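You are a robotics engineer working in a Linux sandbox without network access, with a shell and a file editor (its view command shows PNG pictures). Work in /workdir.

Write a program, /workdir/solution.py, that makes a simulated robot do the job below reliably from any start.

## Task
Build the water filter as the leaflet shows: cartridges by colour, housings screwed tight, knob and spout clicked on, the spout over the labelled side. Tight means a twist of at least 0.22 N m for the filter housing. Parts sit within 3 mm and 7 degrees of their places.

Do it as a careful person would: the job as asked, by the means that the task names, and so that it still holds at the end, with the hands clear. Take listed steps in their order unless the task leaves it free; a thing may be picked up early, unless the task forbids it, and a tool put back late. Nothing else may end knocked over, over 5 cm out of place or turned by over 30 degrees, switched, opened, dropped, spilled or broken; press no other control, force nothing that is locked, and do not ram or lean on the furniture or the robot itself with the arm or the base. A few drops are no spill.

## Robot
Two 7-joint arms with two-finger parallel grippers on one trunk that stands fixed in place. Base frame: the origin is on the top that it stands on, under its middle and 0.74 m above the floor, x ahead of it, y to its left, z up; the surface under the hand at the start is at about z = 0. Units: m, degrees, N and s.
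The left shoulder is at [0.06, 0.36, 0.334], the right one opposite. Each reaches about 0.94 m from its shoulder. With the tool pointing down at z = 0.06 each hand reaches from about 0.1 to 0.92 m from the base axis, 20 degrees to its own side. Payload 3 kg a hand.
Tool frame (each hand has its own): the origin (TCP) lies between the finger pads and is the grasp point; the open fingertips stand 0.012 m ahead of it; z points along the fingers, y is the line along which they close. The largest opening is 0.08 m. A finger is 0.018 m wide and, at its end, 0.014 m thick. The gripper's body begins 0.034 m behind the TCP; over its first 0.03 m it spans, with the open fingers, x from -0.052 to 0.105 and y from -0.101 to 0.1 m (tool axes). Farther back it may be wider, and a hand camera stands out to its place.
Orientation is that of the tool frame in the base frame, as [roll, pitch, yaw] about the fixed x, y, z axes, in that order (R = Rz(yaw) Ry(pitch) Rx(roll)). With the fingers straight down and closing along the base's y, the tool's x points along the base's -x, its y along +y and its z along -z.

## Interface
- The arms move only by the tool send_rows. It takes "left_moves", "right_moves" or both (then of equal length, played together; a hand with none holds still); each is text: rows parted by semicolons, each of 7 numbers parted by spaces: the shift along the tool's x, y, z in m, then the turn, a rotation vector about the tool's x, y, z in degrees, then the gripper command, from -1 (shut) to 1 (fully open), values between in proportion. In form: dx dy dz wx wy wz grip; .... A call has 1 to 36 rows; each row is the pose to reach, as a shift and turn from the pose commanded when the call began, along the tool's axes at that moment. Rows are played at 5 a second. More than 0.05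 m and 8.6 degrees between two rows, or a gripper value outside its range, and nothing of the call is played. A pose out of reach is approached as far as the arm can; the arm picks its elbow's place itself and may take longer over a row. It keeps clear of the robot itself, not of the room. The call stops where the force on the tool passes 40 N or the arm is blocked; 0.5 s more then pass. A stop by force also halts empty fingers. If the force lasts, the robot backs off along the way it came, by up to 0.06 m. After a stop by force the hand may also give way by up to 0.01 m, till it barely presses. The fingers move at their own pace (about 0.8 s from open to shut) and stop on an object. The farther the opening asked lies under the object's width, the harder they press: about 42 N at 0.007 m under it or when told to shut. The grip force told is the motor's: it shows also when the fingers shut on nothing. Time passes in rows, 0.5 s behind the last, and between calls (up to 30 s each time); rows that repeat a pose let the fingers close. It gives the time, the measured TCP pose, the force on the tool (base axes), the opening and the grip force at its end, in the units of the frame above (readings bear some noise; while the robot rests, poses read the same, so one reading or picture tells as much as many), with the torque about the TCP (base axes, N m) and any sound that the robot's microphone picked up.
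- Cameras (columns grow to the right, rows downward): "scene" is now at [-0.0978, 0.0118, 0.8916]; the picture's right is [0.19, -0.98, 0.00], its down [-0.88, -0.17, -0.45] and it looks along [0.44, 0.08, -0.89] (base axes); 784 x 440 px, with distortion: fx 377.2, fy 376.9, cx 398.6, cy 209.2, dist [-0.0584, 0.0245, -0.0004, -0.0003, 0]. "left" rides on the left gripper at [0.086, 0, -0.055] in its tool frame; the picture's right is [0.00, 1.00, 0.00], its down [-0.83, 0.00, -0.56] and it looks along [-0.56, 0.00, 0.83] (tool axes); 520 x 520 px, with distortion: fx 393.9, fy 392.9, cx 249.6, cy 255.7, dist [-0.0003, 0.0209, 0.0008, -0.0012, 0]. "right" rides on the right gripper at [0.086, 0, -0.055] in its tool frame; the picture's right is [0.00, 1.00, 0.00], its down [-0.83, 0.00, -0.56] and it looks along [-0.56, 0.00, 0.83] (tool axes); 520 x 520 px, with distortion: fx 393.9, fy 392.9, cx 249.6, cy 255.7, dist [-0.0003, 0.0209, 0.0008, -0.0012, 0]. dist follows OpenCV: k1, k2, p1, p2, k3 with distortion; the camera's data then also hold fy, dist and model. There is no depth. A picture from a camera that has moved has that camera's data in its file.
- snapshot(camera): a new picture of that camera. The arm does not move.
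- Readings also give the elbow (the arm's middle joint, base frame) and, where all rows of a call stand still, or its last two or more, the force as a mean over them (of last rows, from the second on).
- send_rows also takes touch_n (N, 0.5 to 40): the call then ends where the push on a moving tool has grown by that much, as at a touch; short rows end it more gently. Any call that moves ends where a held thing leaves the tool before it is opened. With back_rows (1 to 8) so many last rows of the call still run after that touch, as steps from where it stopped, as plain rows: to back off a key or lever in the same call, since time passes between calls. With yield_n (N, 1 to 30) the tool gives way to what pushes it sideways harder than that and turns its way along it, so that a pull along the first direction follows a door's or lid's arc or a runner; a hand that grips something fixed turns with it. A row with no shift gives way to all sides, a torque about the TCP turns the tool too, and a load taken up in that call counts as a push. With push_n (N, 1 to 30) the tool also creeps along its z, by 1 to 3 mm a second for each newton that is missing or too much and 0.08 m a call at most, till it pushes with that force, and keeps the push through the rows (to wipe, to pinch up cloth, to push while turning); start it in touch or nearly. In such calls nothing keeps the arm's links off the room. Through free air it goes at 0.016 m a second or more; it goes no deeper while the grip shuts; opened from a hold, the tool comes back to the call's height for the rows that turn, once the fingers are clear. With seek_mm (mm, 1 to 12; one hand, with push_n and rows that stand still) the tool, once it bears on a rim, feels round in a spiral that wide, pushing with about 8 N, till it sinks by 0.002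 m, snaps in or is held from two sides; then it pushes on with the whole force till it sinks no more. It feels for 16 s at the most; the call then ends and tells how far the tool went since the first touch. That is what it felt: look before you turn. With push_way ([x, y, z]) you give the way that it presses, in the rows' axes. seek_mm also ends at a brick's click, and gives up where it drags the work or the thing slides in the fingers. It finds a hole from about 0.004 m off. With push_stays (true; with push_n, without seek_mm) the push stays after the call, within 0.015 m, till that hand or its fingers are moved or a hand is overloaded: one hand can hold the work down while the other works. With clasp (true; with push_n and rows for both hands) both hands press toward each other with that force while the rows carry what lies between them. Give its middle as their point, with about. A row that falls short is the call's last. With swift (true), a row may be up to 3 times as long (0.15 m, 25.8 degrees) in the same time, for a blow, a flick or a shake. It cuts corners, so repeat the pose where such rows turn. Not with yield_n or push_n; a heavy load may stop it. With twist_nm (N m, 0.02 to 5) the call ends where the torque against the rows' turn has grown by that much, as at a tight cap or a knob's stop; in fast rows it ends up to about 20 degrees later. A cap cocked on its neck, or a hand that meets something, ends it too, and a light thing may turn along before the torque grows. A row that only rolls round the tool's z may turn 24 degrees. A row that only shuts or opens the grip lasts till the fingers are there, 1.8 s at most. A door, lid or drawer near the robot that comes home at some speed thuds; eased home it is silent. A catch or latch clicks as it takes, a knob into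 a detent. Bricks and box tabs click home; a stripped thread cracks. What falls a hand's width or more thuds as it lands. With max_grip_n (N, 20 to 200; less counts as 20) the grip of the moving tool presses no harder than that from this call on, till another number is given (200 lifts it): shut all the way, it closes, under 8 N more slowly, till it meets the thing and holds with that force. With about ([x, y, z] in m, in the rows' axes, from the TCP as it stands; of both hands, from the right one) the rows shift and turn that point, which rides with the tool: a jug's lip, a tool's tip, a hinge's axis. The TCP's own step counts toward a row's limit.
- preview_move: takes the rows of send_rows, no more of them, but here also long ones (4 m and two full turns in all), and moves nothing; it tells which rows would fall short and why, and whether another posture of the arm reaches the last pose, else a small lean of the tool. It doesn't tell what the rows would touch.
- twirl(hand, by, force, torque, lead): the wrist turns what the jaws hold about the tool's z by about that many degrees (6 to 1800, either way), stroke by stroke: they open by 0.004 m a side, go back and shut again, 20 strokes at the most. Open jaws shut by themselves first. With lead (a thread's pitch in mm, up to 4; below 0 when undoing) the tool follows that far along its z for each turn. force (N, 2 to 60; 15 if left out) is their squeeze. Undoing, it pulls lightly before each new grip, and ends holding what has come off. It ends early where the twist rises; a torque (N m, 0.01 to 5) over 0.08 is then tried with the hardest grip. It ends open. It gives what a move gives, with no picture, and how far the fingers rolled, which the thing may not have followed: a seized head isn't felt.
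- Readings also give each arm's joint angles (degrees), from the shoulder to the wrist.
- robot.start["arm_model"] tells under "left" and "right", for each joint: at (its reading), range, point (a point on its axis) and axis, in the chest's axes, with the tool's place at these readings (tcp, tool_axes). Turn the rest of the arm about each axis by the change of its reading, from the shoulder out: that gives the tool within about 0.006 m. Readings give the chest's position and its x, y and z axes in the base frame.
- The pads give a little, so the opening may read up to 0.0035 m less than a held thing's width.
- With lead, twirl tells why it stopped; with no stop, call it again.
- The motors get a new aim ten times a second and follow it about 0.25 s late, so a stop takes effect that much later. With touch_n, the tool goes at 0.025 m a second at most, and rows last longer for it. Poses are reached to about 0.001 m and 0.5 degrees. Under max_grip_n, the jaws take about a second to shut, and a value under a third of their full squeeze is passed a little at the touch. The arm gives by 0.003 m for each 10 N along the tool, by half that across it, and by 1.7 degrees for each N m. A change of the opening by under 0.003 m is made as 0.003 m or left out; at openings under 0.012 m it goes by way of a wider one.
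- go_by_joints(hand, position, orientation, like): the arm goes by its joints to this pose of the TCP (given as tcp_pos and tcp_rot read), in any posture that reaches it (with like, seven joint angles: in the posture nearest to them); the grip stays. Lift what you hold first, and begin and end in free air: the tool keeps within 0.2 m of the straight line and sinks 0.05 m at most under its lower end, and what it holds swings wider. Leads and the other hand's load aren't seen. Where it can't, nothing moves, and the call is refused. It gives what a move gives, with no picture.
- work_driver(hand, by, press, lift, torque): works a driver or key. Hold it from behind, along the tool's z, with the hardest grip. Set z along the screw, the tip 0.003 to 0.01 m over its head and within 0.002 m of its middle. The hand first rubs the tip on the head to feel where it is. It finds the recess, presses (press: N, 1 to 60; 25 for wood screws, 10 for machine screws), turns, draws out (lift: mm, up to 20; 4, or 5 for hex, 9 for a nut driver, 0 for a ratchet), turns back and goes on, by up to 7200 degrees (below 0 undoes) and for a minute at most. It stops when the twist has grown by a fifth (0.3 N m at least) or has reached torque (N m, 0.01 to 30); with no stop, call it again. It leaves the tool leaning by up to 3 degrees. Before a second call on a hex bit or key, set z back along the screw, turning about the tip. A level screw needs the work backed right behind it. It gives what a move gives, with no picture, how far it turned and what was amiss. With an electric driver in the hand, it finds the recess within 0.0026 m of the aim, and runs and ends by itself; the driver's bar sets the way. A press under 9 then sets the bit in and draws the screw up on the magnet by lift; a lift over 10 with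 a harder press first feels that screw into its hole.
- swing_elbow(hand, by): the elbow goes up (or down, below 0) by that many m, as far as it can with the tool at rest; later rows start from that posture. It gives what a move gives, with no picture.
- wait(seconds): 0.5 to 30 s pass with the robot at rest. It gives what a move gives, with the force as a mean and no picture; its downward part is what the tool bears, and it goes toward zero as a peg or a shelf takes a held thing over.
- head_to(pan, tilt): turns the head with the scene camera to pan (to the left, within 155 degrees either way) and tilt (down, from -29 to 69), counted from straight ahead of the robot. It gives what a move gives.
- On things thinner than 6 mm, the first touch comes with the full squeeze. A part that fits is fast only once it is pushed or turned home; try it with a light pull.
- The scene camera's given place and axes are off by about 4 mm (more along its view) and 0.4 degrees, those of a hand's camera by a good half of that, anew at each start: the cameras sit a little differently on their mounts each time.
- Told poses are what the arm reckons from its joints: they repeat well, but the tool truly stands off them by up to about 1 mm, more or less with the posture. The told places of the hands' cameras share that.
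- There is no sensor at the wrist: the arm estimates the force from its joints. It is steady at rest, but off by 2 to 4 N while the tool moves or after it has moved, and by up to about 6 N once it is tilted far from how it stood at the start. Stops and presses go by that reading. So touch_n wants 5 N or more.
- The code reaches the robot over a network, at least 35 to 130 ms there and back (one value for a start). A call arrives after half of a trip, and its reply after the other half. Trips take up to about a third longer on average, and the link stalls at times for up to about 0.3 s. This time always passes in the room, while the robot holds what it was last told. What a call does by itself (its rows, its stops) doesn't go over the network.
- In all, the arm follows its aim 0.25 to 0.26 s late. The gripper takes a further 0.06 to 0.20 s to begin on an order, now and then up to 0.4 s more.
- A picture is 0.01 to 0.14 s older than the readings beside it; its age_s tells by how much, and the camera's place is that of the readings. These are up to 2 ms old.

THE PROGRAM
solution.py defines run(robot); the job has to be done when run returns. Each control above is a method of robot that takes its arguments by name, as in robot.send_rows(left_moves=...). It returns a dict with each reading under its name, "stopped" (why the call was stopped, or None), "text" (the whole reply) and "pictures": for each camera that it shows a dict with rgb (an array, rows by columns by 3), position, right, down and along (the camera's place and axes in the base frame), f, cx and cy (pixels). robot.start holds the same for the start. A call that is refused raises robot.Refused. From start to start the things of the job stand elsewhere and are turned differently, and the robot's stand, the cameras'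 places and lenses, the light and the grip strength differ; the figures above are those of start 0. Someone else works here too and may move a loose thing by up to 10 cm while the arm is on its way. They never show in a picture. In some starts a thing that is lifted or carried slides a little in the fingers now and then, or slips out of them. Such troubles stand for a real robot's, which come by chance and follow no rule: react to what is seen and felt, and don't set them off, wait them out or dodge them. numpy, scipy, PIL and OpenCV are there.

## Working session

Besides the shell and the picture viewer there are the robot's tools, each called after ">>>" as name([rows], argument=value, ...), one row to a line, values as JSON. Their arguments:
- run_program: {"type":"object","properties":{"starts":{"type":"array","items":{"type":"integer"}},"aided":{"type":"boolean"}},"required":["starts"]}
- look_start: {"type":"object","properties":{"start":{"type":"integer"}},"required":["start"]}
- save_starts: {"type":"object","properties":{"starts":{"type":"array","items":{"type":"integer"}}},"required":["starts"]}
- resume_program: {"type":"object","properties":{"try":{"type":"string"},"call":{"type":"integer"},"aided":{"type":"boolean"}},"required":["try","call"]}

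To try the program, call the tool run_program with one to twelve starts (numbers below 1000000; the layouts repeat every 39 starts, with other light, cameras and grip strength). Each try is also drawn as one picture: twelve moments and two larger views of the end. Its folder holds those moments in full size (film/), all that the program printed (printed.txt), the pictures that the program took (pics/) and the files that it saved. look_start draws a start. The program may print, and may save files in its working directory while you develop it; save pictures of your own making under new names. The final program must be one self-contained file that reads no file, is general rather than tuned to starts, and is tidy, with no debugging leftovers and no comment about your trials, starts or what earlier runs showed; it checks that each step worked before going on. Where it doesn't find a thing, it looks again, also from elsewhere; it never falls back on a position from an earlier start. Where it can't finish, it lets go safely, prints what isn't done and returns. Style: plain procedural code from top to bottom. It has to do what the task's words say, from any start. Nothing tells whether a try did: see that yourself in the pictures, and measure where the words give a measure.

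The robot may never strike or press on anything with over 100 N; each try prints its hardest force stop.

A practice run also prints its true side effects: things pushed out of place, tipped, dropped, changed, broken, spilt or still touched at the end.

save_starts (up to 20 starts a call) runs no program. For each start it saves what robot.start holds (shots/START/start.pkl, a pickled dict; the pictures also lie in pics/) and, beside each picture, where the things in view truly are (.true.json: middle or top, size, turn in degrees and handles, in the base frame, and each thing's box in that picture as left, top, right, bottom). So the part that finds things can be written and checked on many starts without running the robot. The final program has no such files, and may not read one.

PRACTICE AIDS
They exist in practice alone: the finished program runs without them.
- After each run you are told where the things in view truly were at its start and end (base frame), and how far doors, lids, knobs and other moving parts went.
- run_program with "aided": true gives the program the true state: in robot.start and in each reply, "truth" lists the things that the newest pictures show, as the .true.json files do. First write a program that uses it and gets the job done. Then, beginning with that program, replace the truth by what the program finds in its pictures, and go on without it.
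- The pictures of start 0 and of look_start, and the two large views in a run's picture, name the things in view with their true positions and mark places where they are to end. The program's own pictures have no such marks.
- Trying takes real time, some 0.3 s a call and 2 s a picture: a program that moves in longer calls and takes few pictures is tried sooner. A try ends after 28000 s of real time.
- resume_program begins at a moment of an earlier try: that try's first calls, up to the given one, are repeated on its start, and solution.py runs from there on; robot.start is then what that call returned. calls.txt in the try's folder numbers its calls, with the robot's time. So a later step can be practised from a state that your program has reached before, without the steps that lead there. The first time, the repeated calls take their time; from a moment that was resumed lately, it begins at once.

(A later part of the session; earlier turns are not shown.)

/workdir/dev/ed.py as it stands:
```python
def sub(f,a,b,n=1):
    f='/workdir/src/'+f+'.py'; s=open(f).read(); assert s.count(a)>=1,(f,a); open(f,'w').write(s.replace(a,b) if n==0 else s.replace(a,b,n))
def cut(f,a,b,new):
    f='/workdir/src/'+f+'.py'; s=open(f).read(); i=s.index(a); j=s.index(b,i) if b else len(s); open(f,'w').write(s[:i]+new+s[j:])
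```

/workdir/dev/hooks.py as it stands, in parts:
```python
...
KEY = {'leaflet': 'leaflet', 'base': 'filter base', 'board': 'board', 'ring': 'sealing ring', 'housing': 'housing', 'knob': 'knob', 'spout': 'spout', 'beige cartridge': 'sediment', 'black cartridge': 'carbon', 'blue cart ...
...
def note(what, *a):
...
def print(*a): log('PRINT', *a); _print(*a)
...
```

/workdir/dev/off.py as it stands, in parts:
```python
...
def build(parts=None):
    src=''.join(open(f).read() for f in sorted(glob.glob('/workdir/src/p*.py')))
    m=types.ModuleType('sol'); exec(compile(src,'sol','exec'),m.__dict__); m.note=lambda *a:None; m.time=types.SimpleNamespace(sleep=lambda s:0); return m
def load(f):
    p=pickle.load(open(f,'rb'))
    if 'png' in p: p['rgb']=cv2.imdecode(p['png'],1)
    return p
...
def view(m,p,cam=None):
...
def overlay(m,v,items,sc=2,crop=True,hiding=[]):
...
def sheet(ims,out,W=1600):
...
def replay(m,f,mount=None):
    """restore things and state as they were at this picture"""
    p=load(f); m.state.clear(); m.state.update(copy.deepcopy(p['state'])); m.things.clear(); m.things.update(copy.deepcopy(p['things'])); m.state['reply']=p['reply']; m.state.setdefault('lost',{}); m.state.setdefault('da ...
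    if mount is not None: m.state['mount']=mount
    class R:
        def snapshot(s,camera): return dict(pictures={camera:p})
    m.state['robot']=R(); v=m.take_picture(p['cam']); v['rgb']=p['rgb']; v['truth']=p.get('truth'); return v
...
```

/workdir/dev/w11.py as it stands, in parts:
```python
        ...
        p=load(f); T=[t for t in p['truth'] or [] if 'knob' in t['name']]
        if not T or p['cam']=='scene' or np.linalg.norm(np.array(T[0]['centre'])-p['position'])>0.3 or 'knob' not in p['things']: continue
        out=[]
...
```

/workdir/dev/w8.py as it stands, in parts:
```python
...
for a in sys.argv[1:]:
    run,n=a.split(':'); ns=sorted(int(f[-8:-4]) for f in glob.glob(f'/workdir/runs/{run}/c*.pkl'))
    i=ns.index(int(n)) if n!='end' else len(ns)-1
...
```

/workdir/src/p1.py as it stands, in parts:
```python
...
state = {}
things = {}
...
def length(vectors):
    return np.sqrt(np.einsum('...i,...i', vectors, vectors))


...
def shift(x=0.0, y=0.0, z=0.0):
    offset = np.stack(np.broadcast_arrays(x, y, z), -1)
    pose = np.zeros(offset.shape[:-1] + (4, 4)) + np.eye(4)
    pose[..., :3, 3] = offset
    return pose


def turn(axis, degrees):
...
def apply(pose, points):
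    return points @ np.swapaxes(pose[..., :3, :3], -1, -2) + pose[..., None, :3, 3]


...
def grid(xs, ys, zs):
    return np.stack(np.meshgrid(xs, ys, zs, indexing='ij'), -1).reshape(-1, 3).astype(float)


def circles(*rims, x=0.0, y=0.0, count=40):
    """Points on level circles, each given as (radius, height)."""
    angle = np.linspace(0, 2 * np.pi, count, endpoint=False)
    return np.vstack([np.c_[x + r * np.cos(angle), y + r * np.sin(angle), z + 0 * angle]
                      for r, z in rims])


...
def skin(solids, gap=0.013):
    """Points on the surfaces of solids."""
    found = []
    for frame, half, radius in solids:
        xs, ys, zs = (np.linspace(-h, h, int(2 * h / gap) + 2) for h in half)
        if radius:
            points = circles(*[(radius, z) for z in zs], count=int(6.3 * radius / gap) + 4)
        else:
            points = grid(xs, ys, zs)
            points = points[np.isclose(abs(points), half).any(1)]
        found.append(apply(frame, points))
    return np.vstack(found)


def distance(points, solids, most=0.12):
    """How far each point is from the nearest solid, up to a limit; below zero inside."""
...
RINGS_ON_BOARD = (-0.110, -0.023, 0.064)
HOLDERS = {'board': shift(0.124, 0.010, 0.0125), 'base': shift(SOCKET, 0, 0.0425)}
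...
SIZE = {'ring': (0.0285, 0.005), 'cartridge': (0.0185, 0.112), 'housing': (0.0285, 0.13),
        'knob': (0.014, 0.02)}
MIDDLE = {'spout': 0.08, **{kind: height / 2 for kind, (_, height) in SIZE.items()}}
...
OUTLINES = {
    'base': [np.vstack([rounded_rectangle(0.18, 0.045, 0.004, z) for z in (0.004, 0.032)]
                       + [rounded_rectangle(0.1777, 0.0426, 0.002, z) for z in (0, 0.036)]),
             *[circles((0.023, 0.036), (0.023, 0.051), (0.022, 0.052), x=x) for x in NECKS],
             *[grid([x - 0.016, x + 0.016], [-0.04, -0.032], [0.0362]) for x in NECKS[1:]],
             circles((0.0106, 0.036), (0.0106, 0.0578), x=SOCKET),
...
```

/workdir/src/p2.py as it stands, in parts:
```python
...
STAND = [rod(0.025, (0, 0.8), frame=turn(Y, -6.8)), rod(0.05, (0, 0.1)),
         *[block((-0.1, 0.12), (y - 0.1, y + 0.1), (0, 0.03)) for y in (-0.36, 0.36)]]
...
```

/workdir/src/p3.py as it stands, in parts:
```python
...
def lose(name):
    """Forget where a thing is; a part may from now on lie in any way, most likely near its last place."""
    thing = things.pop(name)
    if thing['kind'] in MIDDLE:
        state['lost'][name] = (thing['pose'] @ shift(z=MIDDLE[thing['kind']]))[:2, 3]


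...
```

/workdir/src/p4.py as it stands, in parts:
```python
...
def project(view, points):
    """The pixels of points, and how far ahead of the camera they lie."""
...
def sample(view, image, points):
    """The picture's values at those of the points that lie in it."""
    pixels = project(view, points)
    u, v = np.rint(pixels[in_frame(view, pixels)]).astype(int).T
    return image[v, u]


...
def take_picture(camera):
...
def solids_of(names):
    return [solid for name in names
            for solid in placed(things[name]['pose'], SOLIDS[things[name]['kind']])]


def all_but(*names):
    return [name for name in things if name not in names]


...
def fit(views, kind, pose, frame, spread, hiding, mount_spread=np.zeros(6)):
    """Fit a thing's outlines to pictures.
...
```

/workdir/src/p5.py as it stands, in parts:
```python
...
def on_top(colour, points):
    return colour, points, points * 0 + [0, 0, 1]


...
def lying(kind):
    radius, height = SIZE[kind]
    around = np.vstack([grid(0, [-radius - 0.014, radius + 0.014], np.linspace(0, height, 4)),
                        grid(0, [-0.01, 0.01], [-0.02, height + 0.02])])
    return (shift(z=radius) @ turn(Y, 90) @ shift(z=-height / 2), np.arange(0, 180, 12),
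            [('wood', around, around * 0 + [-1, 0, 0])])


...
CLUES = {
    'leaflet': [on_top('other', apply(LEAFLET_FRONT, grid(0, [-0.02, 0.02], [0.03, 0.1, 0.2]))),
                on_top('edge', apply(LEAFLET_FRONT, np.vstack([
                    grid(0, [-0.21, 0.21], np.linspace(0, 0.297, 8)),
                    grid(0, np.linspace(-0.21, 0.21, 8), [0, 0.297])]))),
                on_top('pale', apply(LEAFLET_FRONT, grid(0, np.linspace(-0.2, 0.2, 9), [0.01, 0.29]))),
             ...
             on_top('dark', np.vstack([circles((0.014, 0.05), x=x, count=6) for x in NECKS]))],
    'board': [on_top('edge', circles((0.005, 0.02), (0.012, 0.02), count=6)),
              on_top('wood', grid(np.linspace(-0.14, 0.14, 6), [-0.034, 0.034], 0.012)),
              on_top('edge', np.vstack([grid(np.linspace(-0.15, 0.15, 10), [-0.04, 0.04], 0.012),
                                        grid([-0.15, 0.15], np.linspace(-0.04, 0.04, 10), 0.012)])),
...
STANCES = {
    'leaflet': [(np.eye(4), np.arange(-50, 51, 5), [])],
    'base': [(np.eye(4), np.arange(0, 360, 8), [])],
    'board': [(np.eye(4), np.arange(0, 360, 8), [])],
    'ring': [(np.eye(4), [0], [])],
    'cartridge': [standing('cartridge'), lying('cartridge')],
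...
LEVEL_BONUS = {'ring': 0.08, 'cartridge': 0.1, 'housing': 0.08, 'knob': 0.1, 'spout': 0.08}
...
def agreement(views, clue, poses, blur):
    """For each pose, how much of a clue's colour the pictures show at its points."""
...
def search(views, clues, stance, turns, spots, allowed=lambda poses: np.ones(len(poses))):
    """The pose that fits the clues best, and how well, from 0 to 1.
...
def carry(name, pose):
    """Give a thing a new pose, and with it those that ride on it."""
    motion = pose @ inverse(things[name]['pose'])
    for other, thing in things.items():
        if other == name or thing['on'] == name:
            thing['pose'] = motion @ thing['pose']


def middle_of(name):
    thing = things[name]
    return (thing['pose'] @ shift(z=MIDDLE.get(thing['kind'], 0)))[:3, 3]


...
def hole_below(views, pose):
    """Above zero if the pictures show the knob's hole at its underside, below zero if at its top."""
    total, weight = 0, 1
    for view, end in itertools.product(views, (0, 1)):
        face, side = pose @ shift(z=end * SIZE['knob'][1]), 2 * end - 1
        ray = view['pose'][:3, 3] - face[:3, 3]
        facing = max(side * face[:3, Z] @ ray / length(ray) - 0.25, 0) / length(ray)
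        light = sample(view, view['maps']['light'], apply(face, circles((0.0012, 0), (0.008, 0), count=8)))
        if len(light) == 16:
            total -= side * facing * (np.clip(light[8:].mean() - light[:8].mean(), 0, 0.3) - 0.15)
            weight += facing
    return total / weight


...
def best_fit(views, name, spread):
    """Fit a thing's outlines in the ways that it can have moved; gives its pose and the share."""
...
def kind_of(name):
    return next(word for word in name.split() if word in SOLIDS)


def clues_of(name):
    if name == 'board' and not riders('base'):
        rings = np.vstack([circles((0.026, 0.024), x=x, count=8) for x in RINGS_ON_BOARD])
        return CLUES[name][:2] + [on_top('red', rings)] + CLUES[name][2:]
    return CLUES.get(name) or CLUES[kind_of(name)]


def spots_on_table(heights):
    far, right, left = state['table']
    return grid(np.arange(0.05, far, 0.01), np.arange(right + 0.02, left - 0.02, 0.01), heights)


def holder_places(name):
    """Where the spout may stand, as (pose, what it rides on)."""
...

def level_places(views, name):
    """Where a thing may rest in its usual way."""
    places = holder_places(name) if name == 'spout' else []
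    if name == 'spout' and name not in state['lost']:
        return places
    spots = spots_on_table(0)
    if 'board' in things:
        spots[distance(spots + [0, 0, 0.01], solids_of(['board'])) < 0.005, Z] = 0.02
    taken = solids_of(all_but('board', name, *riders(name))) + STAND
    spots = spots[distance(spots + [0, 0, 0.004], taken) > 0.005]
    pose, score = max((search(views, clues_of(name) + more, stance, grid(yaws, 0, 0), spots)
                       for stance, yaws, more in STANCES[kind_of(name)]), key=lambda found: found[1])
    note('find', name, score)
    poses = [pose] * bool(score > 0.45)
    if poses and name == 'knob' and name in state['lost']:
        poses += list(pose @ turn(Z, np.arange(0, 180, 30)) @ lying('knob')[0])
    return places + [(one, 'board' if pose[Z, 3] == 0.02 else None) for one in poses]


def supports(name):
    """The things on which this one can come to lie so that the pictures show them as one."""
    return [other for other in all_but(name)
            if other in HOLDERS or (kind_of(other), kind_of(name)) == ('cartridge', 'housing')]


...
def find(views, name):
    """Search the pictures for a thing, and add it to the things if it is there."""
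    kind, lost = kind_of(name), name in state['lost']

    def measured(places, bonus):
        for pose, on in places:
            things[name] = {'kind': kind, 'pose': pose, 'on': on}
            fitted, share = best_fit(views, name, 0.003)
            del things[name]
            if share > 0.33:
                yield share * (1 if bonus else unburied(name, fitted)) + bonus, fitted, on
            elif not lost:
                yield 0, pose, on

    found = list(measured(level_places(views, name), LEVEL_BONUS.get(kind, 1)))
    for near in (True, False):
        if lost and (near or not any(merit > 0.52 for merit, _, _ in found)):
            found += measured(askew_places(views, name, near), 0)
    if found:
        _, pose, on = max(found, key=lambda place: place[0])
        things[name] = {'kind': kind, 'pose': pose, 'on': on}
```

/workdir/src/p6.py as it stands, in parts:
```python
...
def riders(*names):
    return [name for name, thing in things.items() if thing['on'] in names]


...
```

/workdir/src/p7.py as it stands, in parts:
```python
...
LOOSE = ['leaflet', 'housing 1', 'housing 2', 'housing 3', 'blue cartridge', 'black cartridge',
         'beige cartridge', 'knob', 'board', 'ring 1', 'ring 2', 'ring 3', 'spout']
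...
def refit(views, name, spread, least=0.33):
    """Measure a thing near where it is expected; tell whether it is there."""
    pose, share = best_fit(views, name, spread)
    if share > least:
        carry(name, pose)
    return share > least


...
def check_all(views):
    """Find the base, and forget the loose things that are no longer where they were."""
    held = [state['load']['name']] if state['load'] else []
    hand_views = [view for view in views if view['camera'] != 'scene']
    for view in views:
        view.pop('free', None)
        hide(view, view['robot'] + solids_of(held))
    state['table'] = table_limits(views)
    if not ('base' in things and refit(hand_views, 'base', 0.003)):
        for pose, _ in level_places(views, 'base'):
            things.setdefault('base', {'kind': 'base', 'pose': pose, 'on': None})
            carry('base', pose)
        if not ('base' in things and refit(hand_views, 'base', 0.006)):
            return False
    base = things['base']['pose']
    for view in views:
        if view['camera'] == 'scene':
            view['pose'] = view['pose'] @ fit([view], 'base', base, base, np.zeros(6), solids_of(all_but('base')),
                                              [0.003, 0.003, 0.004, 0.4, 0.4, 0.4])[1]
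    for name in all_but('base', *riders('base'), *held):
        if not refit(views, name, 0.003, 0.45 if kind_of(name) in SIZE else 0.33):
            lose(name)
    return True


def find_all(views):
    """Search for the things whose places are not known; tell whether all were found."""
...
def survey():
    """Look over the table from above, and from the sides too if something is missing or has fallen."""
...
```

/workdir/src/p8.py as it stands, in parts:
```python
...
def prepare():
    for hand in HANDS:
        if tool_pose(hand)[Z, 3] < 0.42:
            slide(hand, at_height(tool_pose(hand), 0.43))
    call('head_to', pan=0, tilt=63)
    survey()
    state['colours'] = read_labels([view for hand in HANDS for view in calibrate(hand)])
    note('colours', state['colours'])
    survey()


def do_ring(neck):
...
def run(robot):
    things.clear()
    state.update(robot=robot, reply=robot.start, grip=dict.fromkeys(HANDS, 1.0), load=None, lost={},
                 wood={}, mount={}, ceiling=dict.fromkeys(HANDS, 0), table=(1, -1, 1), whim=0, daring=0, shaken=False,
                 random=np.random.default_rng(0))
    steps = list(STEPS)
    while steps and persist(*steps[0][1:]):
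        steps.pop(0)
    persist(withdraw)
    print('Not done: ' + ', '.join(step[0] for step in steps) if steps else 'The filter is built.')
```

View /tmp/a.png

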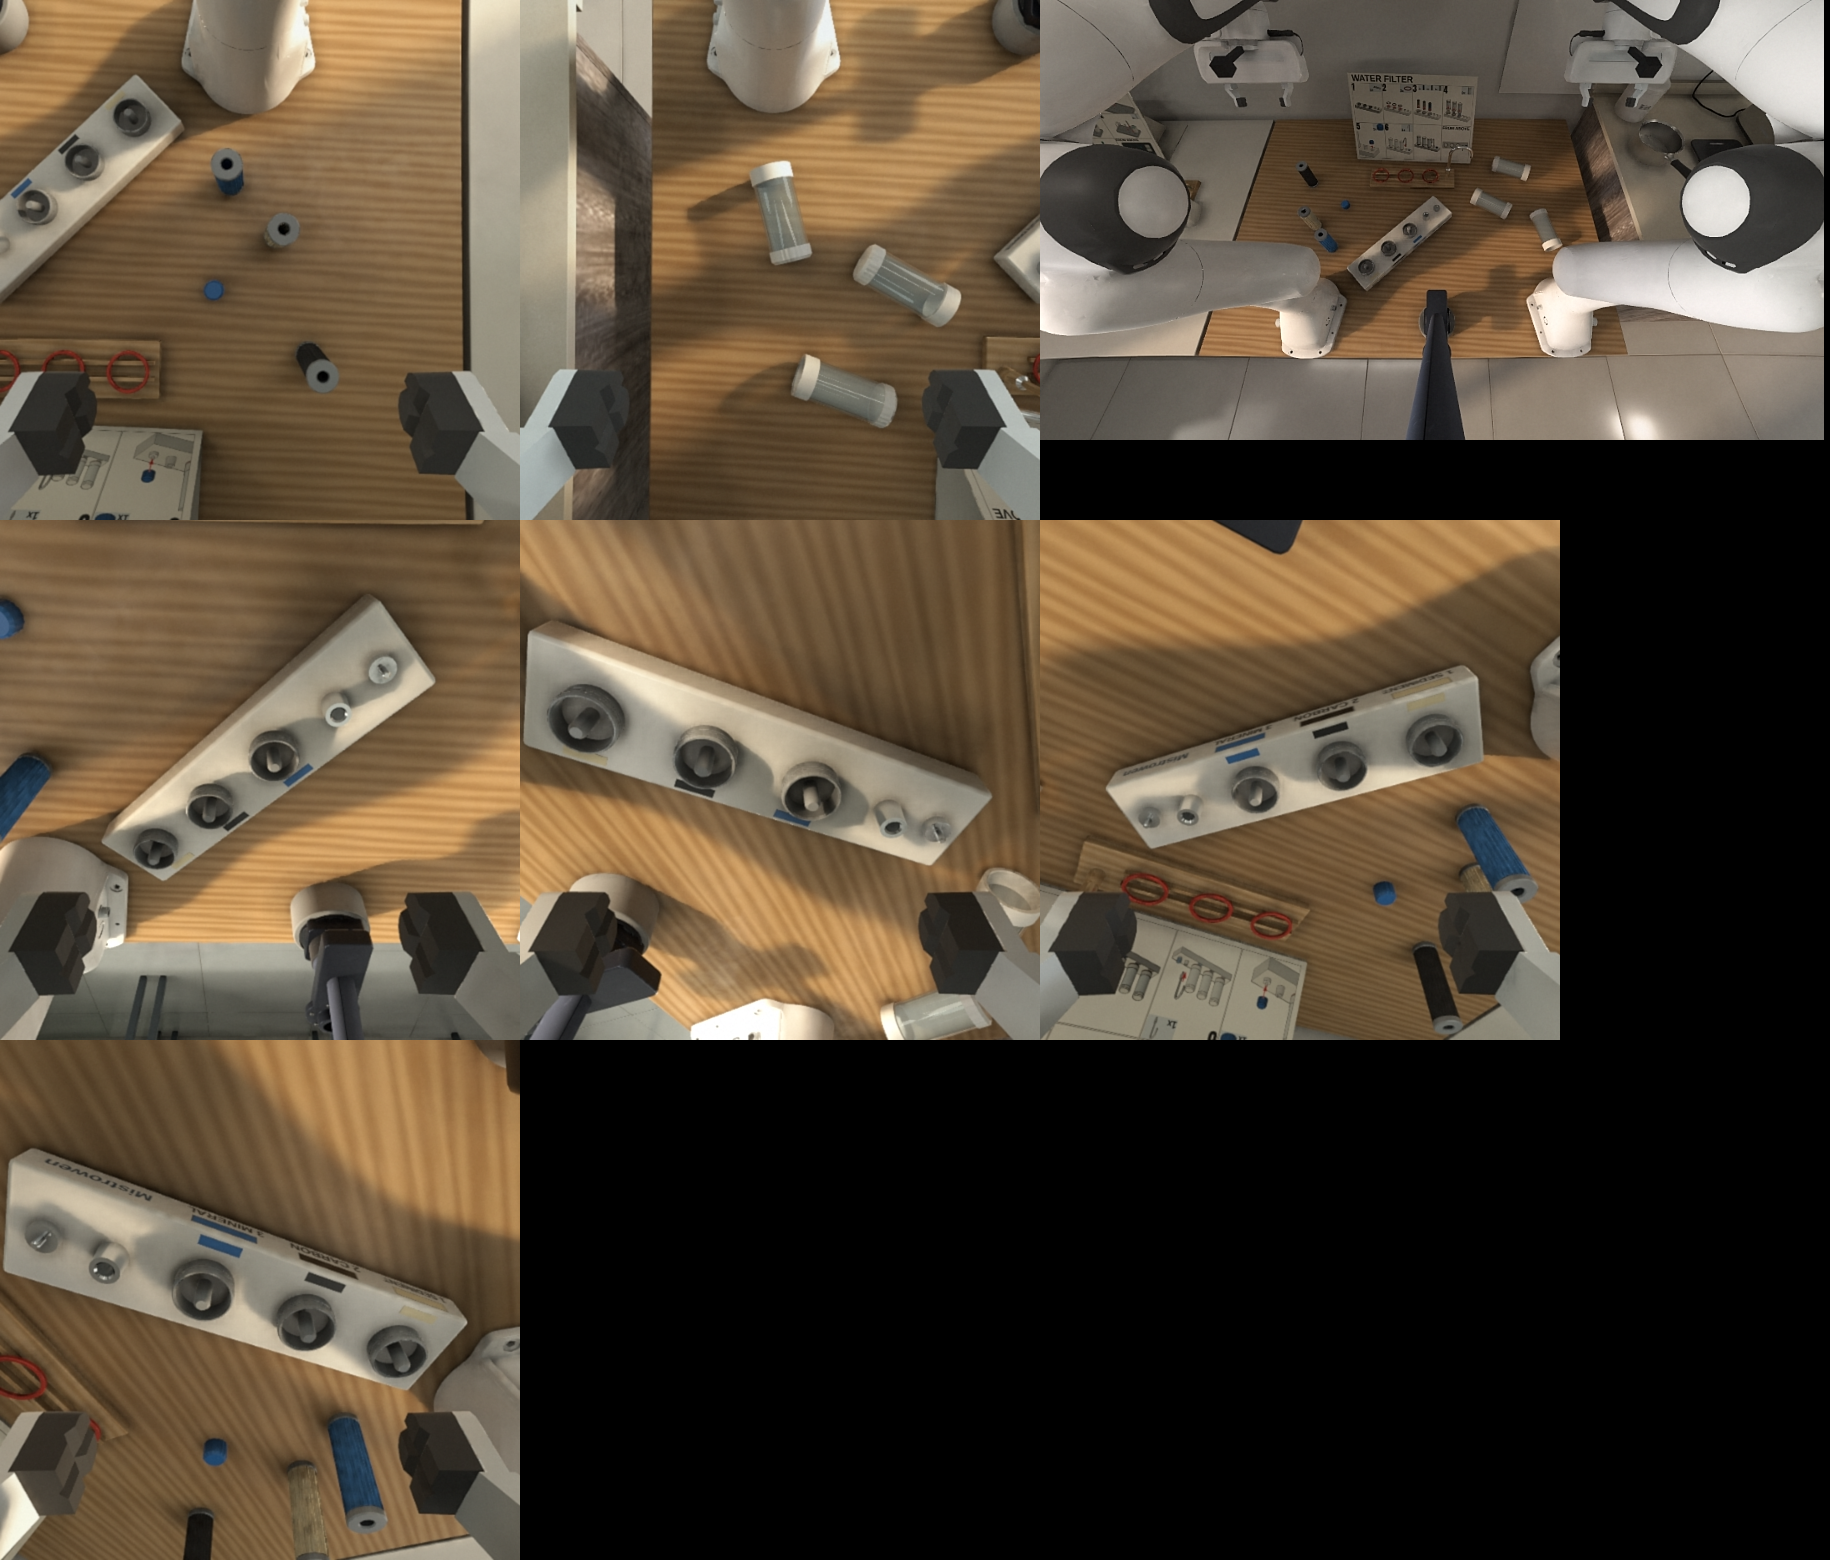

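```bash
cd /workdir; python3 - <<'E'
import sys; sys.path.insert(0,'dev')
from ed import *
cut('p5',"def level_places(views, name):","def supports(",'''def level_places(views, name):
    """Where a thing may rest in its usual ways: some poses for each spot, the likeliest spot first."""
    kind, lost, spots = kind_of(name), name in state['lost'], spots_on_table(0)
    if name == 'spout':
        yield holder_places(name)
    if 'board' in things:
        spots[distance(spots + [0, 0, 0.01], solids_of(['board'])) < 0.005, Z] = 0.02
    taken = solids_of(all_but('board', name, *riders(name))) + STAND
    spots = spots[distance(spots + [0, 0, 0.004], taken) > 0.005]
    for _ in range(4 if lost or name != 'spout' else 0):
        pose, score = max((search(views, clues_of(name) + more, stance, grid(yaws, 0, 0), spots)
                           for stance, yaws, more in STANCES[kind]), key=lambda found: found[1])
        note('find', name, score)
        if score < 0.42:
            return
        poses = [pose]
        if lost and kind == 'knob':
            poses += list(pose @ turn(Z, np.arange(0, 180, 30)) @ lying(kind)[0])
        yield [(one, 'board' if pose[Z, 3] == 0.02 else None) for one in poses]
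        spots = spots[length(spots - (pose @ shift(z=MIDDLE.get(kind, 0)))[:3, 3] * [1, 1, 0]) > 0.06]


''')
sub('p5',"""    found = list(measured(level_places(views, name), LEVEL_BONUS.get(kind, 1)))
""","""    found = []
    for places in level_places(views, name):
        found += measured(places, LEVEL_BONUS.get(kind, 1))
        if kind != 'spout' and any(merit > 0.55 for merit, _, _ in found):
            break
""")
sub('p7',"""    if not ('base' in things and refit(hand_views, 'base', 0.003)):
        for pose, _ in level_places(views, 'base'):
            things.setdefault('base', {'kind': 'base', 'pose': pose, 'on': None})
            carry('base', pose)
        if not ('base' in things and refit(hand_views, 'base', 0.006)):
            return False
""","""    if not ('base' in things and refit(hand_views, 'base', 0.003)):
        for [(pose, _)] in level_places(views, 'base'):
            things.setdefault('base', {'kind': 'base', 'pose': pose, 'on': None})
            carry('base', pose)
            if refit(hand_views, 'base', 0.006):
                break
        else:
            return False
""")
E
cat > dev/w12.py <<'E'
"""replay first surveys: w12.py pattern part parts"""
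import sys,re,time,os; sys.path.insert(0,'/workdir/dev')
from off import *
m=build(); KEY={'base':'filter base','ring':'sealing ring','housing':'housing','knob':'knob','spout':'spout','beige cartridge':'sediment','black cartridge':'carbon','blue cartridge':'mineral','board':'board','leaflet':'leaflet'}
runs={}
for run in sorted(glob.glob('/workdir/runs/'+sys.argv[1])):
    fs=sorted(glob.glob(run+'/c*.pkl'))[:3]
    if len(fs)==3 and int(fs[2][-8:-4])<14: runs[int(run.split('start')[1])]=fs
S={}
for s in sorted(runs)[int(sys.argv[2])::int(sys.argv[3])]:
    P=[load(f) for f in runs[s]]
    if [p.get('cam') for p in P]!=['left','right','scene'] or not P[2].get('truth'): continue
    m.things.clear(); m.state.clear(); m.state.update(load=None,lost={},wood={},mount={},table=(1,-1,1),random=np.random.default_rng(0)); V=[]
    for p in P:
        class R:
            def snapshot(s,camera): return dict(pictures={camera:p})
        m.state.update(robot=R(),reply=p['reply']); V.append(m.take_picture(p['cam']))
    L={}; m.note=lambda w,*a: L.setdefault(a[0],[]).append(max(f[2] for f in a[1]) if w=='fit' else -a[1])
    t0=time.time(); ok=m.check_all(V) and m.find_all(V); T=[t for p in P for t in p['truth']]; out=[]
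    for n in ['base']+m.LOOSE:
        if n not in m.things: out.append(n+' MISSING'); continue
        k=m.kind_of(n); c=m.middle_of(n) if k!='spout' else (m.things[n]['pose']@m.shift(0.033,0,0.0825))[:3,3]
        e=min([np.linalg.norm((c-t['centre'])[:2]) for t in T if KEY.get(n,KEY.get(k)) in t['name']],default=0)
        sc=[-x for x in L[n] if x<0] or [1]; sh=max(L[n]); S.setdefault(n.rstrip(' 123'),[]).append((sc[0],sh))
        if e>(0.012 if k!='leaflet' else 0.045) or len(sc)>1 or sh<(0.46 if k in m.SIZE else 0.36): out.append(f'{n} err {e*1000:.0f} {np.round(L[n],2)}')
    if out: print(s,'t%.0f'%(time.time()-t0),*out,sep=' | ',flush=True)
print({k:(len(v),*np.min(v,0).round(2).tolist()) for k,v in S.items()})
E
export OMP_NUM_THREADS=1; (python3 dev/w12.py '0[12]*_start*' 0 2 ) & python3 dev/w12.py '0[12]*_start*' 1 2; wait
```

```text
Traceback (most recent call last):
  File "/workdir/dev/w12.py", line 8, in <module>
    if len(fs)==3 and int(fs[2][-8:-4])<14: runs[int(run.split('start')[1])]=fs
                      ~~~^^^^^^^^^^^^^^
ValueError: invalid literal for int() with base 10: 'c0_2'
Traceback (most recent call last):
  File "/workdir/dev/w12.py", line 8, in <module>
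    if len(fs)==3 and int(fs[2][-8:-4])<14: runs[int(run.split('start')[1])]=fs
                      ~~~^^^^^^^^^^^^^^
ValueError: invalid literal for int() with base 10: 'c0_2'
```

```bash
cd /workdir; grep -E "^(108|109|110|111|116|117) .*fit knob" runs/029_start88/log.txt | cut -c1-200;  cat > /tmp/k1.py <<'E'
import sys; sys.path.insert(0,'/workdir/dev')
from off import *
m=build(); ims=[]
for run,lo,hi in (('029_start88',100,120),('029_start90',64,106),('029_start89',64,70)):
    for f in sorted(glob.glob(f'/workdir/runs/{run}/c*.pkl')):
        if not lo<int(f[-8:-4])<=hi: continue
        p=load(f)
        t=[t for t in p['truth'] or [] if 'knob' in t['name']]
        if not t or p['cam']=='scene' or 'knob' not in p['things']: continue
        t=t[0]; d=np.linalg.norm(np.array(t['centre'])-p['position'])
        if d>0.4: continue
        v=replay(m,f); q=m.project(v,np.array([t['centre']]))[0].astype(int); r=int(0.028*394/d)
        if q.min()<r or q.max()>520-r: continue
        L=[]; m.note=lambda w,*a: L.append(a[1]); m.best_fit([v],'knob',0.004)
        im=cv2.resize(p['rgb'][q[1]-r:q[1]+r,q[0]-r:q[0]+r,::-1],(260,260),interpolation=cv2.INTER_CUBIC)
        cv2.putText(im,f"{run[-2:]} {f[-8:-4]} d{d:.2f} t{t['tilt']}",(4,14),0,.5,(0,0,255))
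        for k,x in enumerate(L[-1]): cv2.putText(im,'%.2f %+.2f yaw %.0f'%(x[2],5*m.hole_below([v],x[0]),np.degrees(np.arctan2(x[0][1,2],x[0][0,2]))),(4,34+20*k),0,.5,(0,255,255))
        ims.append(im)
sheet(ims[:18],'/tmp/k.png',1560)
E
python3 /tmp/k1.py
```

```text
110 t249 fit knob | 0.65 err[0.6 2.4 0.0] yaw 77.4/-12.0 tilt 90.0/90 | 0.74 err[0.7 3.3 0.6] yaw 75.2/-12.0 tilt 96.0/90
110 t249 fit knob | 0.93 err[0.3 1.4 0.0] yaw -102.7/-12.0 tilt 90.0/90 | 0.93 err[0.1 1.7 1.0] yaw -102.3/-12.0 tilt 90.3/90
110 t249 fit knob | 0.65 err[0.6 2.4 0.0] yaw 77.4/-12.0 tilt 90.0/90 | 0.93 err[0.3 1.4 0.0] yaw -102.7/-12.0 tilt 90.0/90
```

View /tmp/k.png

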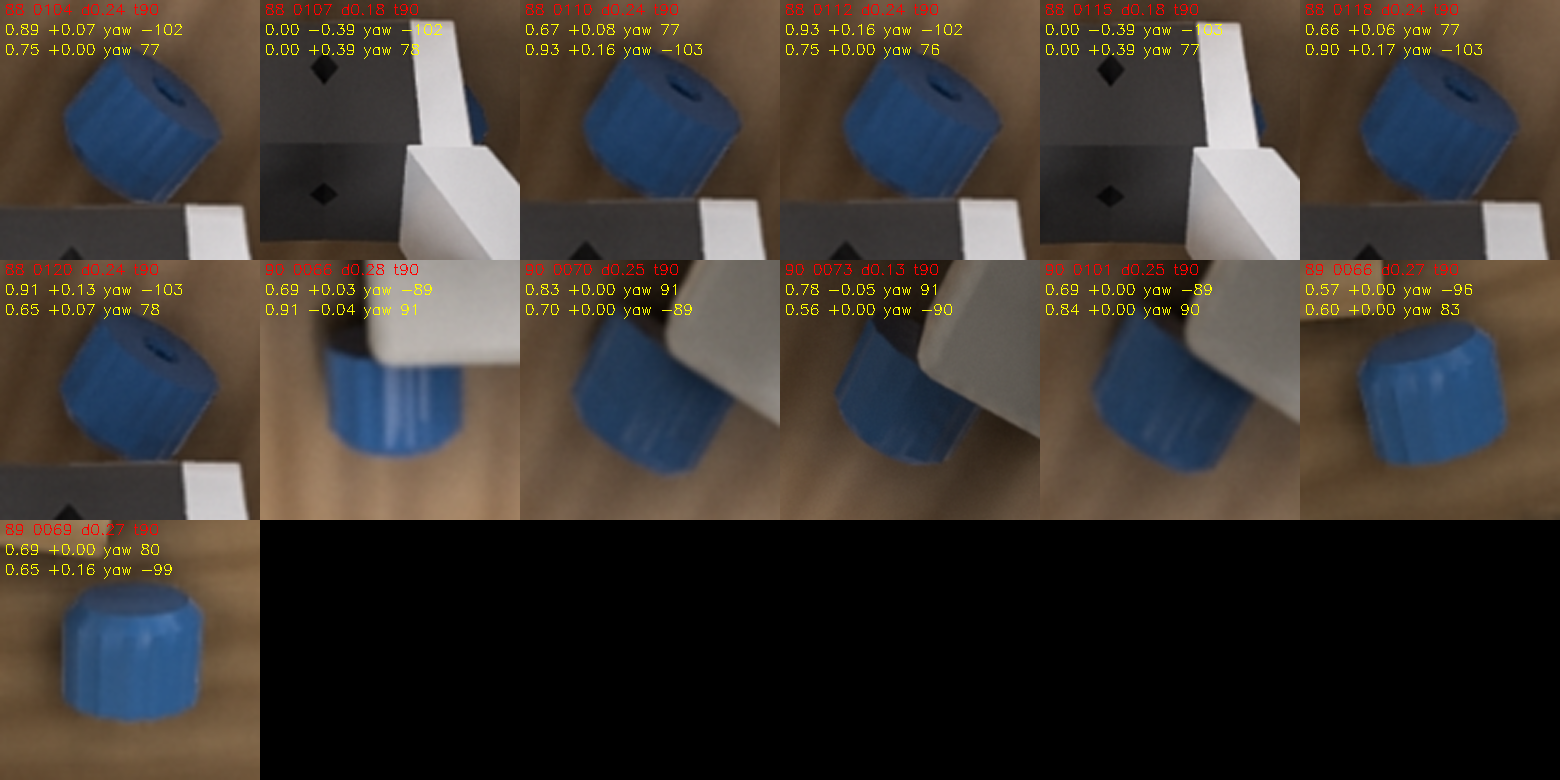

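```bash
cd /workdir; python3 - <<'E'
import sys; sys.path.insert(0,'dev')
from ed import *
sub('p5',"""        light = sample(view, view['maps']['light'], apply(face, circles((0.0012, 0), (0.008, 0), count=8)))
        if len(light) == 16:
""","""        points = apply(face, circles((0.0012, 0), (0.008, 0), count=8))
        light, blue = (sample(view, view['maps'][colour], points) for colour in ('light', 'blue'))
        if len(light) == 16 and blue[8:].mean() > 0.5:
""")
E
sed -i "s#'/c\*.pkl'#'/c[0-9][0-9][0-9][0-9].pkl'#" dev/w12.py
export OMP_NUM_THREADS=1; (python3 dev/w12.py '0[12]*_start*' 0 2 ) & python3 dev/w12.py '0[12]*_start*' 1 2; wait
```

```text
3 | t19 | housing 3 err 4 [-0.84  0.45 -0.63  0.09 -0.61  0.1  -0.61  0.07]
56 | t12 | knob err 2 [-0.88  0.   -0.47  0.   -0.34]
74 | t12 | board err 0 [-0.66  0.28 -0.65  0.51] | ring 2 err 6 [-0.98  0.   -0.98  0.81] | spout err 280 [0.29]
77 | t13 | knob err 8 [-0.89  0.31 -0.59  0.15 -0.34]
{'base': (31, 0.91, 0.53), 'leaflet': (31, 0.73, 0.61), 'housing': (93, 0.7, 0.45), 'blue cartridge': (31, 0.84, 0.56), 'black cartridge': (31, 0.71, 0.47), 'beige cartridge': (31, 0.68, 0.55), 'knob': (31, 0.88, 0.0), 'board': (31, 0.66, 0.47), 'ring': (93, 0.73, 0.57), 'spout': (31, 1.0, 0.29)}
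90 | t20 | board err 0 [-0.68  0.2  -0.65  0.25 -0.61  0.14 -0.6   0.15] | ring 3 err 13 [-0.85  0.48] | spout err 396 [0.29]
92 | t16 | housing 3 err 3 [-0.63  0.08 -0.63  0.73]
{'base': (31, 0.91, 0.47), 'leaflet': (31, 0.71, 0.52), 'housing': (93, 0.63, 0.52), 'blue cartridge': (31, 0.83, 0.5), 'black cartridge': (31, 0.71, 0.46), 'beige cartridge': (31, 0.72, 0.48), 'knob': (31, 0.86, 0.31), 'board': (31, 0.65, 0.25), 'ring': (93, 0.82, 0.48), 'spout': (31, 1.0, 0.29)}
```

```bash
cd /workdir; cat >> dev/w12.py <<'E'
E
cat > /tmp/b.py <<'E'
import sys,re,time,os; sys.path.insert(0,'/workdir/dev')
from off import *
m=build(); ims=[]
for run in ('027_start74','029_start90'):
    P=[load(f) for f in sorted(glob.glob(f'/workdir/runs/{run}/c*.pkl'))[:3]]
    m.things.clear(); m.state.clear(); m.state.update(load=None,lost={},wood={},mount={},table=(1,-1,1),random=np.random.default_rng(0)); V=[]
    for p in P:
        class R:
            def snapshot(s,camera): return dict(pictures={camera:p})
        m.state.update(robot=R(),reply=p['reply']); V.append(m.take_picture(p['cam'])); V[-1]['rgb']=p['rgb']
    def note(w,*a):
        if a[0]=='board' and w=='fit': print(run,m.things['board']['pose'][:3,3],a[1][0][0][:3,3],np.degrees(np.arctan2(*a[1][0][0][1::-1,0])).round(),a[1][0][2])
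    m.note=note; m.check_all(V); m.find_all(V)
    print([t for p in P for t in p['truth'] if 'board' in t['name'] or 'spout' in t['name']][:2])
    for v in V: ims.append(overlay(m,v,[('board',m.things['board']['pose']),('spout',m.things['spout']['pose'])],sc=3 if v['camera']=='scene' else 2))
sheet([i for i in ims if max(i.shape)<1000],'/tmp/b.png',1600)
E
python3 /tmp/b.py; grep -E "board" runs/027_start74/log.txt | head -5;  grep -E "board" runs/029_start90/log.txt | head -8
```

```text
027_start74 [0.5063 0.0004 0.    ] [0.5016 0.0037 0.    ] 61.0 0.28186831663607603
027_start74 [ 0.4927 -0.0834  0.    ] [ 0.4971 -0.0833  0.    ] 91.0 0.5054812208774169
[{'name': 'filter spout', 'centre': [0.511, -0.201, 0.095], 'size': [0.018, 0.085, 0.163], 'yaw': 1.0, 'tilt': 3, 'foot_top_z': [0.012, 0.178]}, {'name': 'filter spout', 'centre': [0.511, -0.201, 0.095], 'size': [0.018, 0.085, 0.163], 'yaw': 1.0, 'tilt': 3, 'foot_top_z': [0.012, 0.178]}]
029_start90 [0.4252 0.0843 0.    ] [0.4252 0.0842 0.    ] 28.0 0.20041671925974144
029_start90 [ 0.4284 -0.0339  0.    ] [ 0.4264 -0.0369  0.    ] -27.0 0.2505881644420902
029_start90 [0.3934 0.0212 0.    ] [0.3922 0.0119 0.    ] 175.0 0.1385393190614979
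029_start90 [ 0.3953 -0.0943  0.    ] [ 0.3962 -0.0887  0.    ] 166.0 0.15100112880384098
[{'name': 'filter spout', 'centre': [0.431, -0.203, 0.095], 'size': [0.018, 0.085, 0.163], 'yaw': 2.0, 'tilt': 3, 'foot_top_z': [0.012, 0.178]}, {'name': 'filter spout', 'centre': [0.431, -0.203, 0.095], 'size': [0.018, 0.085, 0.163], 'yaw': 2.0, 'tilt': 3, 'foot_top_z': [0.012, 0.178]}]
8 t8 find board 0.66
8 t8 fit board | 0.29 ?
32 t78 fit board | 0.26 ?
42 t97 find board 0.68
42 t97 fit board | 0.50 ?
8 t8 find board 0.68
8 t8 fit board | 0.20 ?
32 t69 fit board | 0.12 ?
32 t69 find board 0.67
32 t69 fit board | 0.15 ?
52 t99 fit board | 0.17 ?
62 t118 find board 0.67
62 t118 fit board | 0.44 ?
```

View /tmp/b.png

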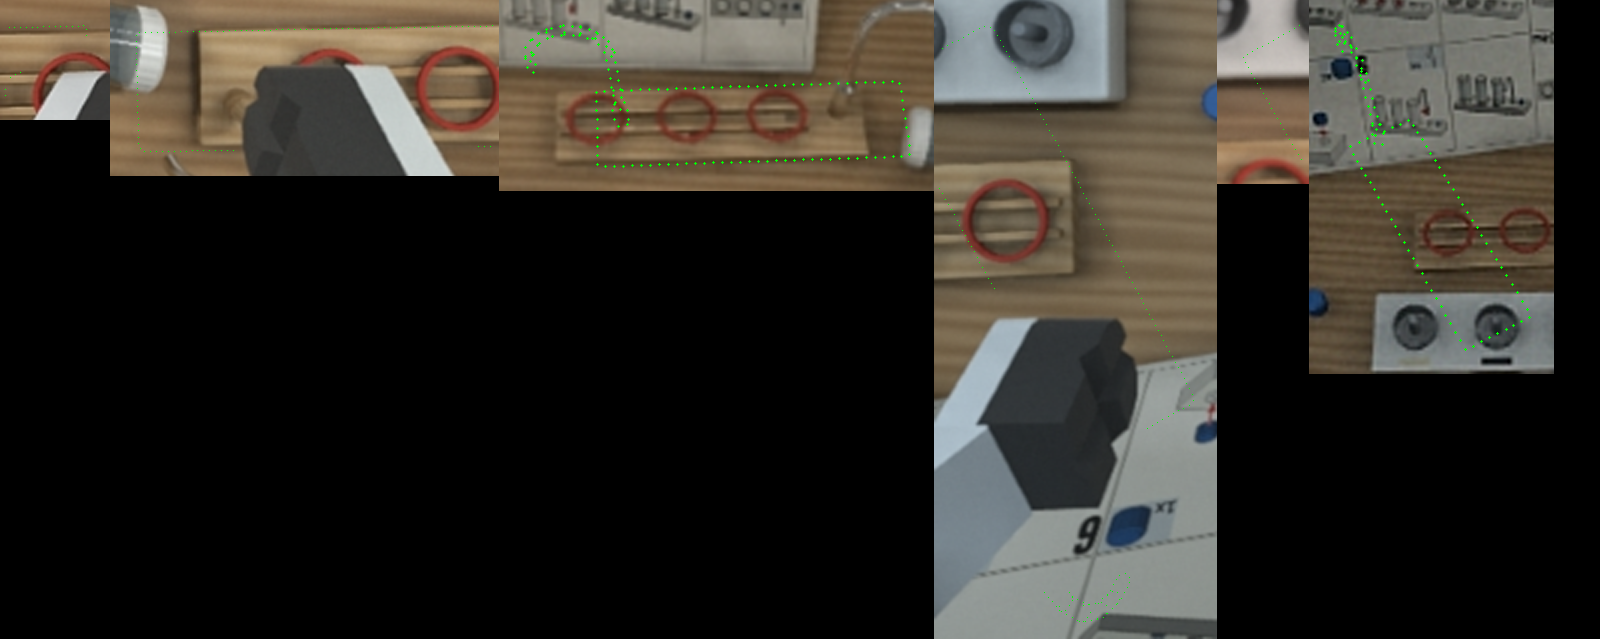

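```bash
cd /workdir; cat > dev/w13.py <<'E'
"""board flip cues on first surveys"""
import sys,re,time,os; sys.path.insert(0,'/workdir/dev')
from off import *
m=build(); runs={}
for run in sorted(glob.glob('/workdir/runs/0[12]*_start*')):
    fs=sorted(glob.glob(run+'/c[0-9][0-9][0-9][0-9].pkl'))[:3]
    if len(fs)==3 and int(fs[2][-8:-4])<14: runs[int(run.split('start')[1])]=fs
O0=m.OUTLINES['board']; O1=O0+[m.circles((0.0095,0.012),(0.0095,0.032),x=0.124,y=0.010)]
ims=[]; R=[]
for s in sorted(runs)[int(sys.argv[1])::2]:
    P=[load(f) for f in runs[s]]
    if [p.get('cam') for p in P]!=['left','right','scene'] or not P[2].get('truth'): continue
    m.things.clear(); m.state.clear(); m.state.update(load=None,lost={},wood={},mount={},table=(1,-1,1),random=np.random.default_rng(0)); V=[]
    for p in P:
        class Rb:
            def snapshot(s,camera): return dict(pictures={camera:p})
        m.state.update(robot=Rb(),reply=p['reply']); V.append(m.take_picture(p['cam'])); V[-1]['rgb']=p['rgb']
    m.LOOSE[:]=m.LOOSE[:8]; m.check_all(V); m.find_all(V)
    T=P[2]['truth']; rings=np.array([t['centre'] for t in T if 'ring' in t['name']]); sp=[t['centre'] for t in T if 'spout' in t['name']]
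    if len(rings)<3 or not sp: continue
    rings=rings[np.argsort(-np.linalg.norm(rings-sp[0],axis=1))]; d=rings[2]-rings[0]
    B=m.shift(*rings[1][:2])@m.turn(2,np.degrees(np.arctan2(d[1],d[0])))@m.shift(0.023); F=B@m.shift(-0.046)@m.turn(2,180); hid=m.solids_of(list(m.things)); row=[]
    for X in (B,F):
        r=[]
        for O in (O0,O1):
            m.OUTLINES['board']=O; f=m.fit(V,'board',X,X,[.003,.003,0,0,0,1.2],hid); r.append(f[2])
        X=f[0]; S=X@m.HOLDERS['board']@m.turn(1,3)
        r.append(m.fit(V,'spout',S,m.shift(*S[:3,3]),[0.0003,0.0003,0,.5,.5,6],hid)[2])
        r+=[m.agreement(V,c,X[None],1)[0] for c in m.clues_of('board')+[m.on_top('thin',m.CLUES['board'][-1][1])]]
        row.append(r)
    R.append(row)
pickle.dump(R,open(f'/tmp/flip{sys.argv[1]}.pkl','wb'))
E
export OMP_NUM_THREADS=1; (python3 dev/w13.py 0 ) & python3 dev/w13.py 1; wait; python3 - <<'E'
import pickle,numpy as np
np.set_printoptions(precision=2,suppress=True,linewidth=200)
R=np.array(pickle.load(open('/tmp/flip0.pkl','rb'))+pickle.load(open('/tmp/flip1.pkl','rb'))); print(len(R),'share share+holder spoutfit | centre wood red edges ribs spout-edge spout-other spout-thin')
print('true mean',R[:,0].mean(0)); print('true min ',R[:,0].min(0)); print('flip mean',R[:,1].mean(0)); print('flip max ',R[:,1].max(0)); D=R[:,0]-R[:,1]; print('diff min ',D.min(0)); print('diff 5%  ',np.percentile(D,5,axis=0))
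E
```

```text
62 share share+holder spoutfit | centre wood red edges ribs spout-edge spout-other spout-thin
true mean [0.58 0.56 0.51 0.64 0.97 0.89 0.5  0.67 0.59 0.57 0.25]
true min  [0.44 0.42 0.41 0.45 0.92 0.64 0.36 0.58 0.38 0.32 0.01]
flip mean [0.42 0.4  0.19 0.67 0.98 0.86 0.29 0.67 0.15 0.08 0.03]
flip max  [0.6  0.56 0.38 0.85 0.99 0.97 0.46 0.8  0.36 0.69 0.17]
diff min  [-0.01  0.    0.12 -0.24 -0.05 -0.15 -0.   -0.11  0.13 -0.29 -0.05]
diff 5%   [ 0.09  0.09  0.21 -0.21 -0.04 -0.08  0.08 -0.04  0.2   0.18  0.01]
```

```bash
cd /workdir; python3 - <<'E'
import pickle,numpy as np
np.set_printoptions(precision=2,suppress=True,linewidth=200)
R=np.array(pickle.load(open('/tmp/flip0.pkl','rb'))+pickle.load(open('/tmp/flip1.pkl','rb')))+0.02
for cols in ([3,4,5,5,5,6,7,8,9],[3,4,5,5,5,6,7,8],[4,5,5,5,6,6,7,8]):
    p=R[:,:,cols].prod(2); print(cols,np.sort(p[:,0]/p[:,1])[:5], (p[:,0]**(1/len(cols))).min())
import sys; sys.path.insert(0,'dev')
from ed import *
sub('p5',"""    'board': [on_top('edge', circles((0.005, 0.02), (0.012, 0.02), count=6)),
""","""    'board': [on_top('edge', circles((0.005, 0.02), (0.012, 0.02), count=6)),
              *[on_top('red', circles((0.026, 0.024), x=x, count=8)) for x in RINGS_ON_BOARD],
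""")
cut('p5',"def clues_of(name):","def spots_on_table(",'''def clues_of(name):
    return CLUES.get(name) or CLUES[kind_of(name)]


''')
sub('p7',"""        if not refit(views, name, 0.003, 0.45 if kind_of(name) in SIZE else 0.33):
            lose(name)
    return True
""","""        there = refit(views, name, 0.003, 0.45 if kind_of(name) in SIZE else 0.33)
        if not there and (kind_of(name) in MIDDLE or not state['begun']):
            lose(name)
    if 'spout' not in things and not state['begun']:
        things.pop('board', None)
    return True
""")
sub('p8',"    note('colours', state['colours'])\n    survey()\n","    note('colours', state['colours'])\n    survey()\n    state['begun'] = True\n")
sub('p8',"shaken=False,","shaken=False, begun=False,")
E
sed -i "s/m.state.update(load=None,/m.state.update(begun=False,load=None,/" dev/w12.py dev/w13.py; sed -i "s/m.state.setdefault('daring',0)/m.state.setdefault('daring',0); m.state.setdefault('begun',True)/" dev/off.py
export OMP_NUM_THREADS=1; (python3 dev/w12.py '0[12]*_start*' 0 2 ) & python3 dev/w12.py '0[12]*_start*' 1 2; wait
```

```text
[3, 4, 5, 5, 5, 6, 7, 8, 9] [1.84 2.19 3.09 3.75 6.11] 0.6093673002891361
[3, 4, 5, 5, 5, 6, 7, 8] [1.04 1.45 1.59 1.82 1.84] 0.6518317739036451
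[4, 5, 5, 5, 6, 6, 7, 8] [1.41 2.26 2.38 2.43 2.88] 0.611577718001592
3 | t14 | housing 3 err 4 [-0.84  0.45 -0.63  0.09 -0.61  0.1  -0.61  0.07]
56 | t8 | knob err 2 [-0.88  0.   -0.47  0.   -0.34]
77 | t12 | knob err 8 [-0.89  0.31 -0.59  0.15 -0.34]
92 | t13 | housing 3 err 3 [-0.63  0.08 -0.63  0.73]
{'base': (31, 0.91, 0.47), 'leaflet': (31, 0.71, 0.52), 'housing': (93, 0.63, 0.52), 'blue cartridge': (31, 0.83, 0.5), 'black cartridge': (31, 0.71, 0.46), 'beige cartridge': (31, 0.72, 0.48), 'knob': (31, 0.86, 0.31), 'board': (31, 0.71, 0.44), 'ring': (93, 0.82, 0.55), 'spout': (31, 1.0, 0.42)}
{'base': (31, 0.91, 0.53), 'leaflet': (31, 0.73, 0.61), 'housing': (93, 0.7, 0.45), 'blue cartridge': (31, 0.84, 0.56), 'black cartridge': (31, 0.71, 0.47), 'beige cartridge': (31, 0.68, 0.55), 'knob': (31, 0.88, 0.0), 'board': (31, 0.7, 0.46), 'ring': (93, 0.73, 0.57), 'spout': (31, 1.0, 0.41)}
```

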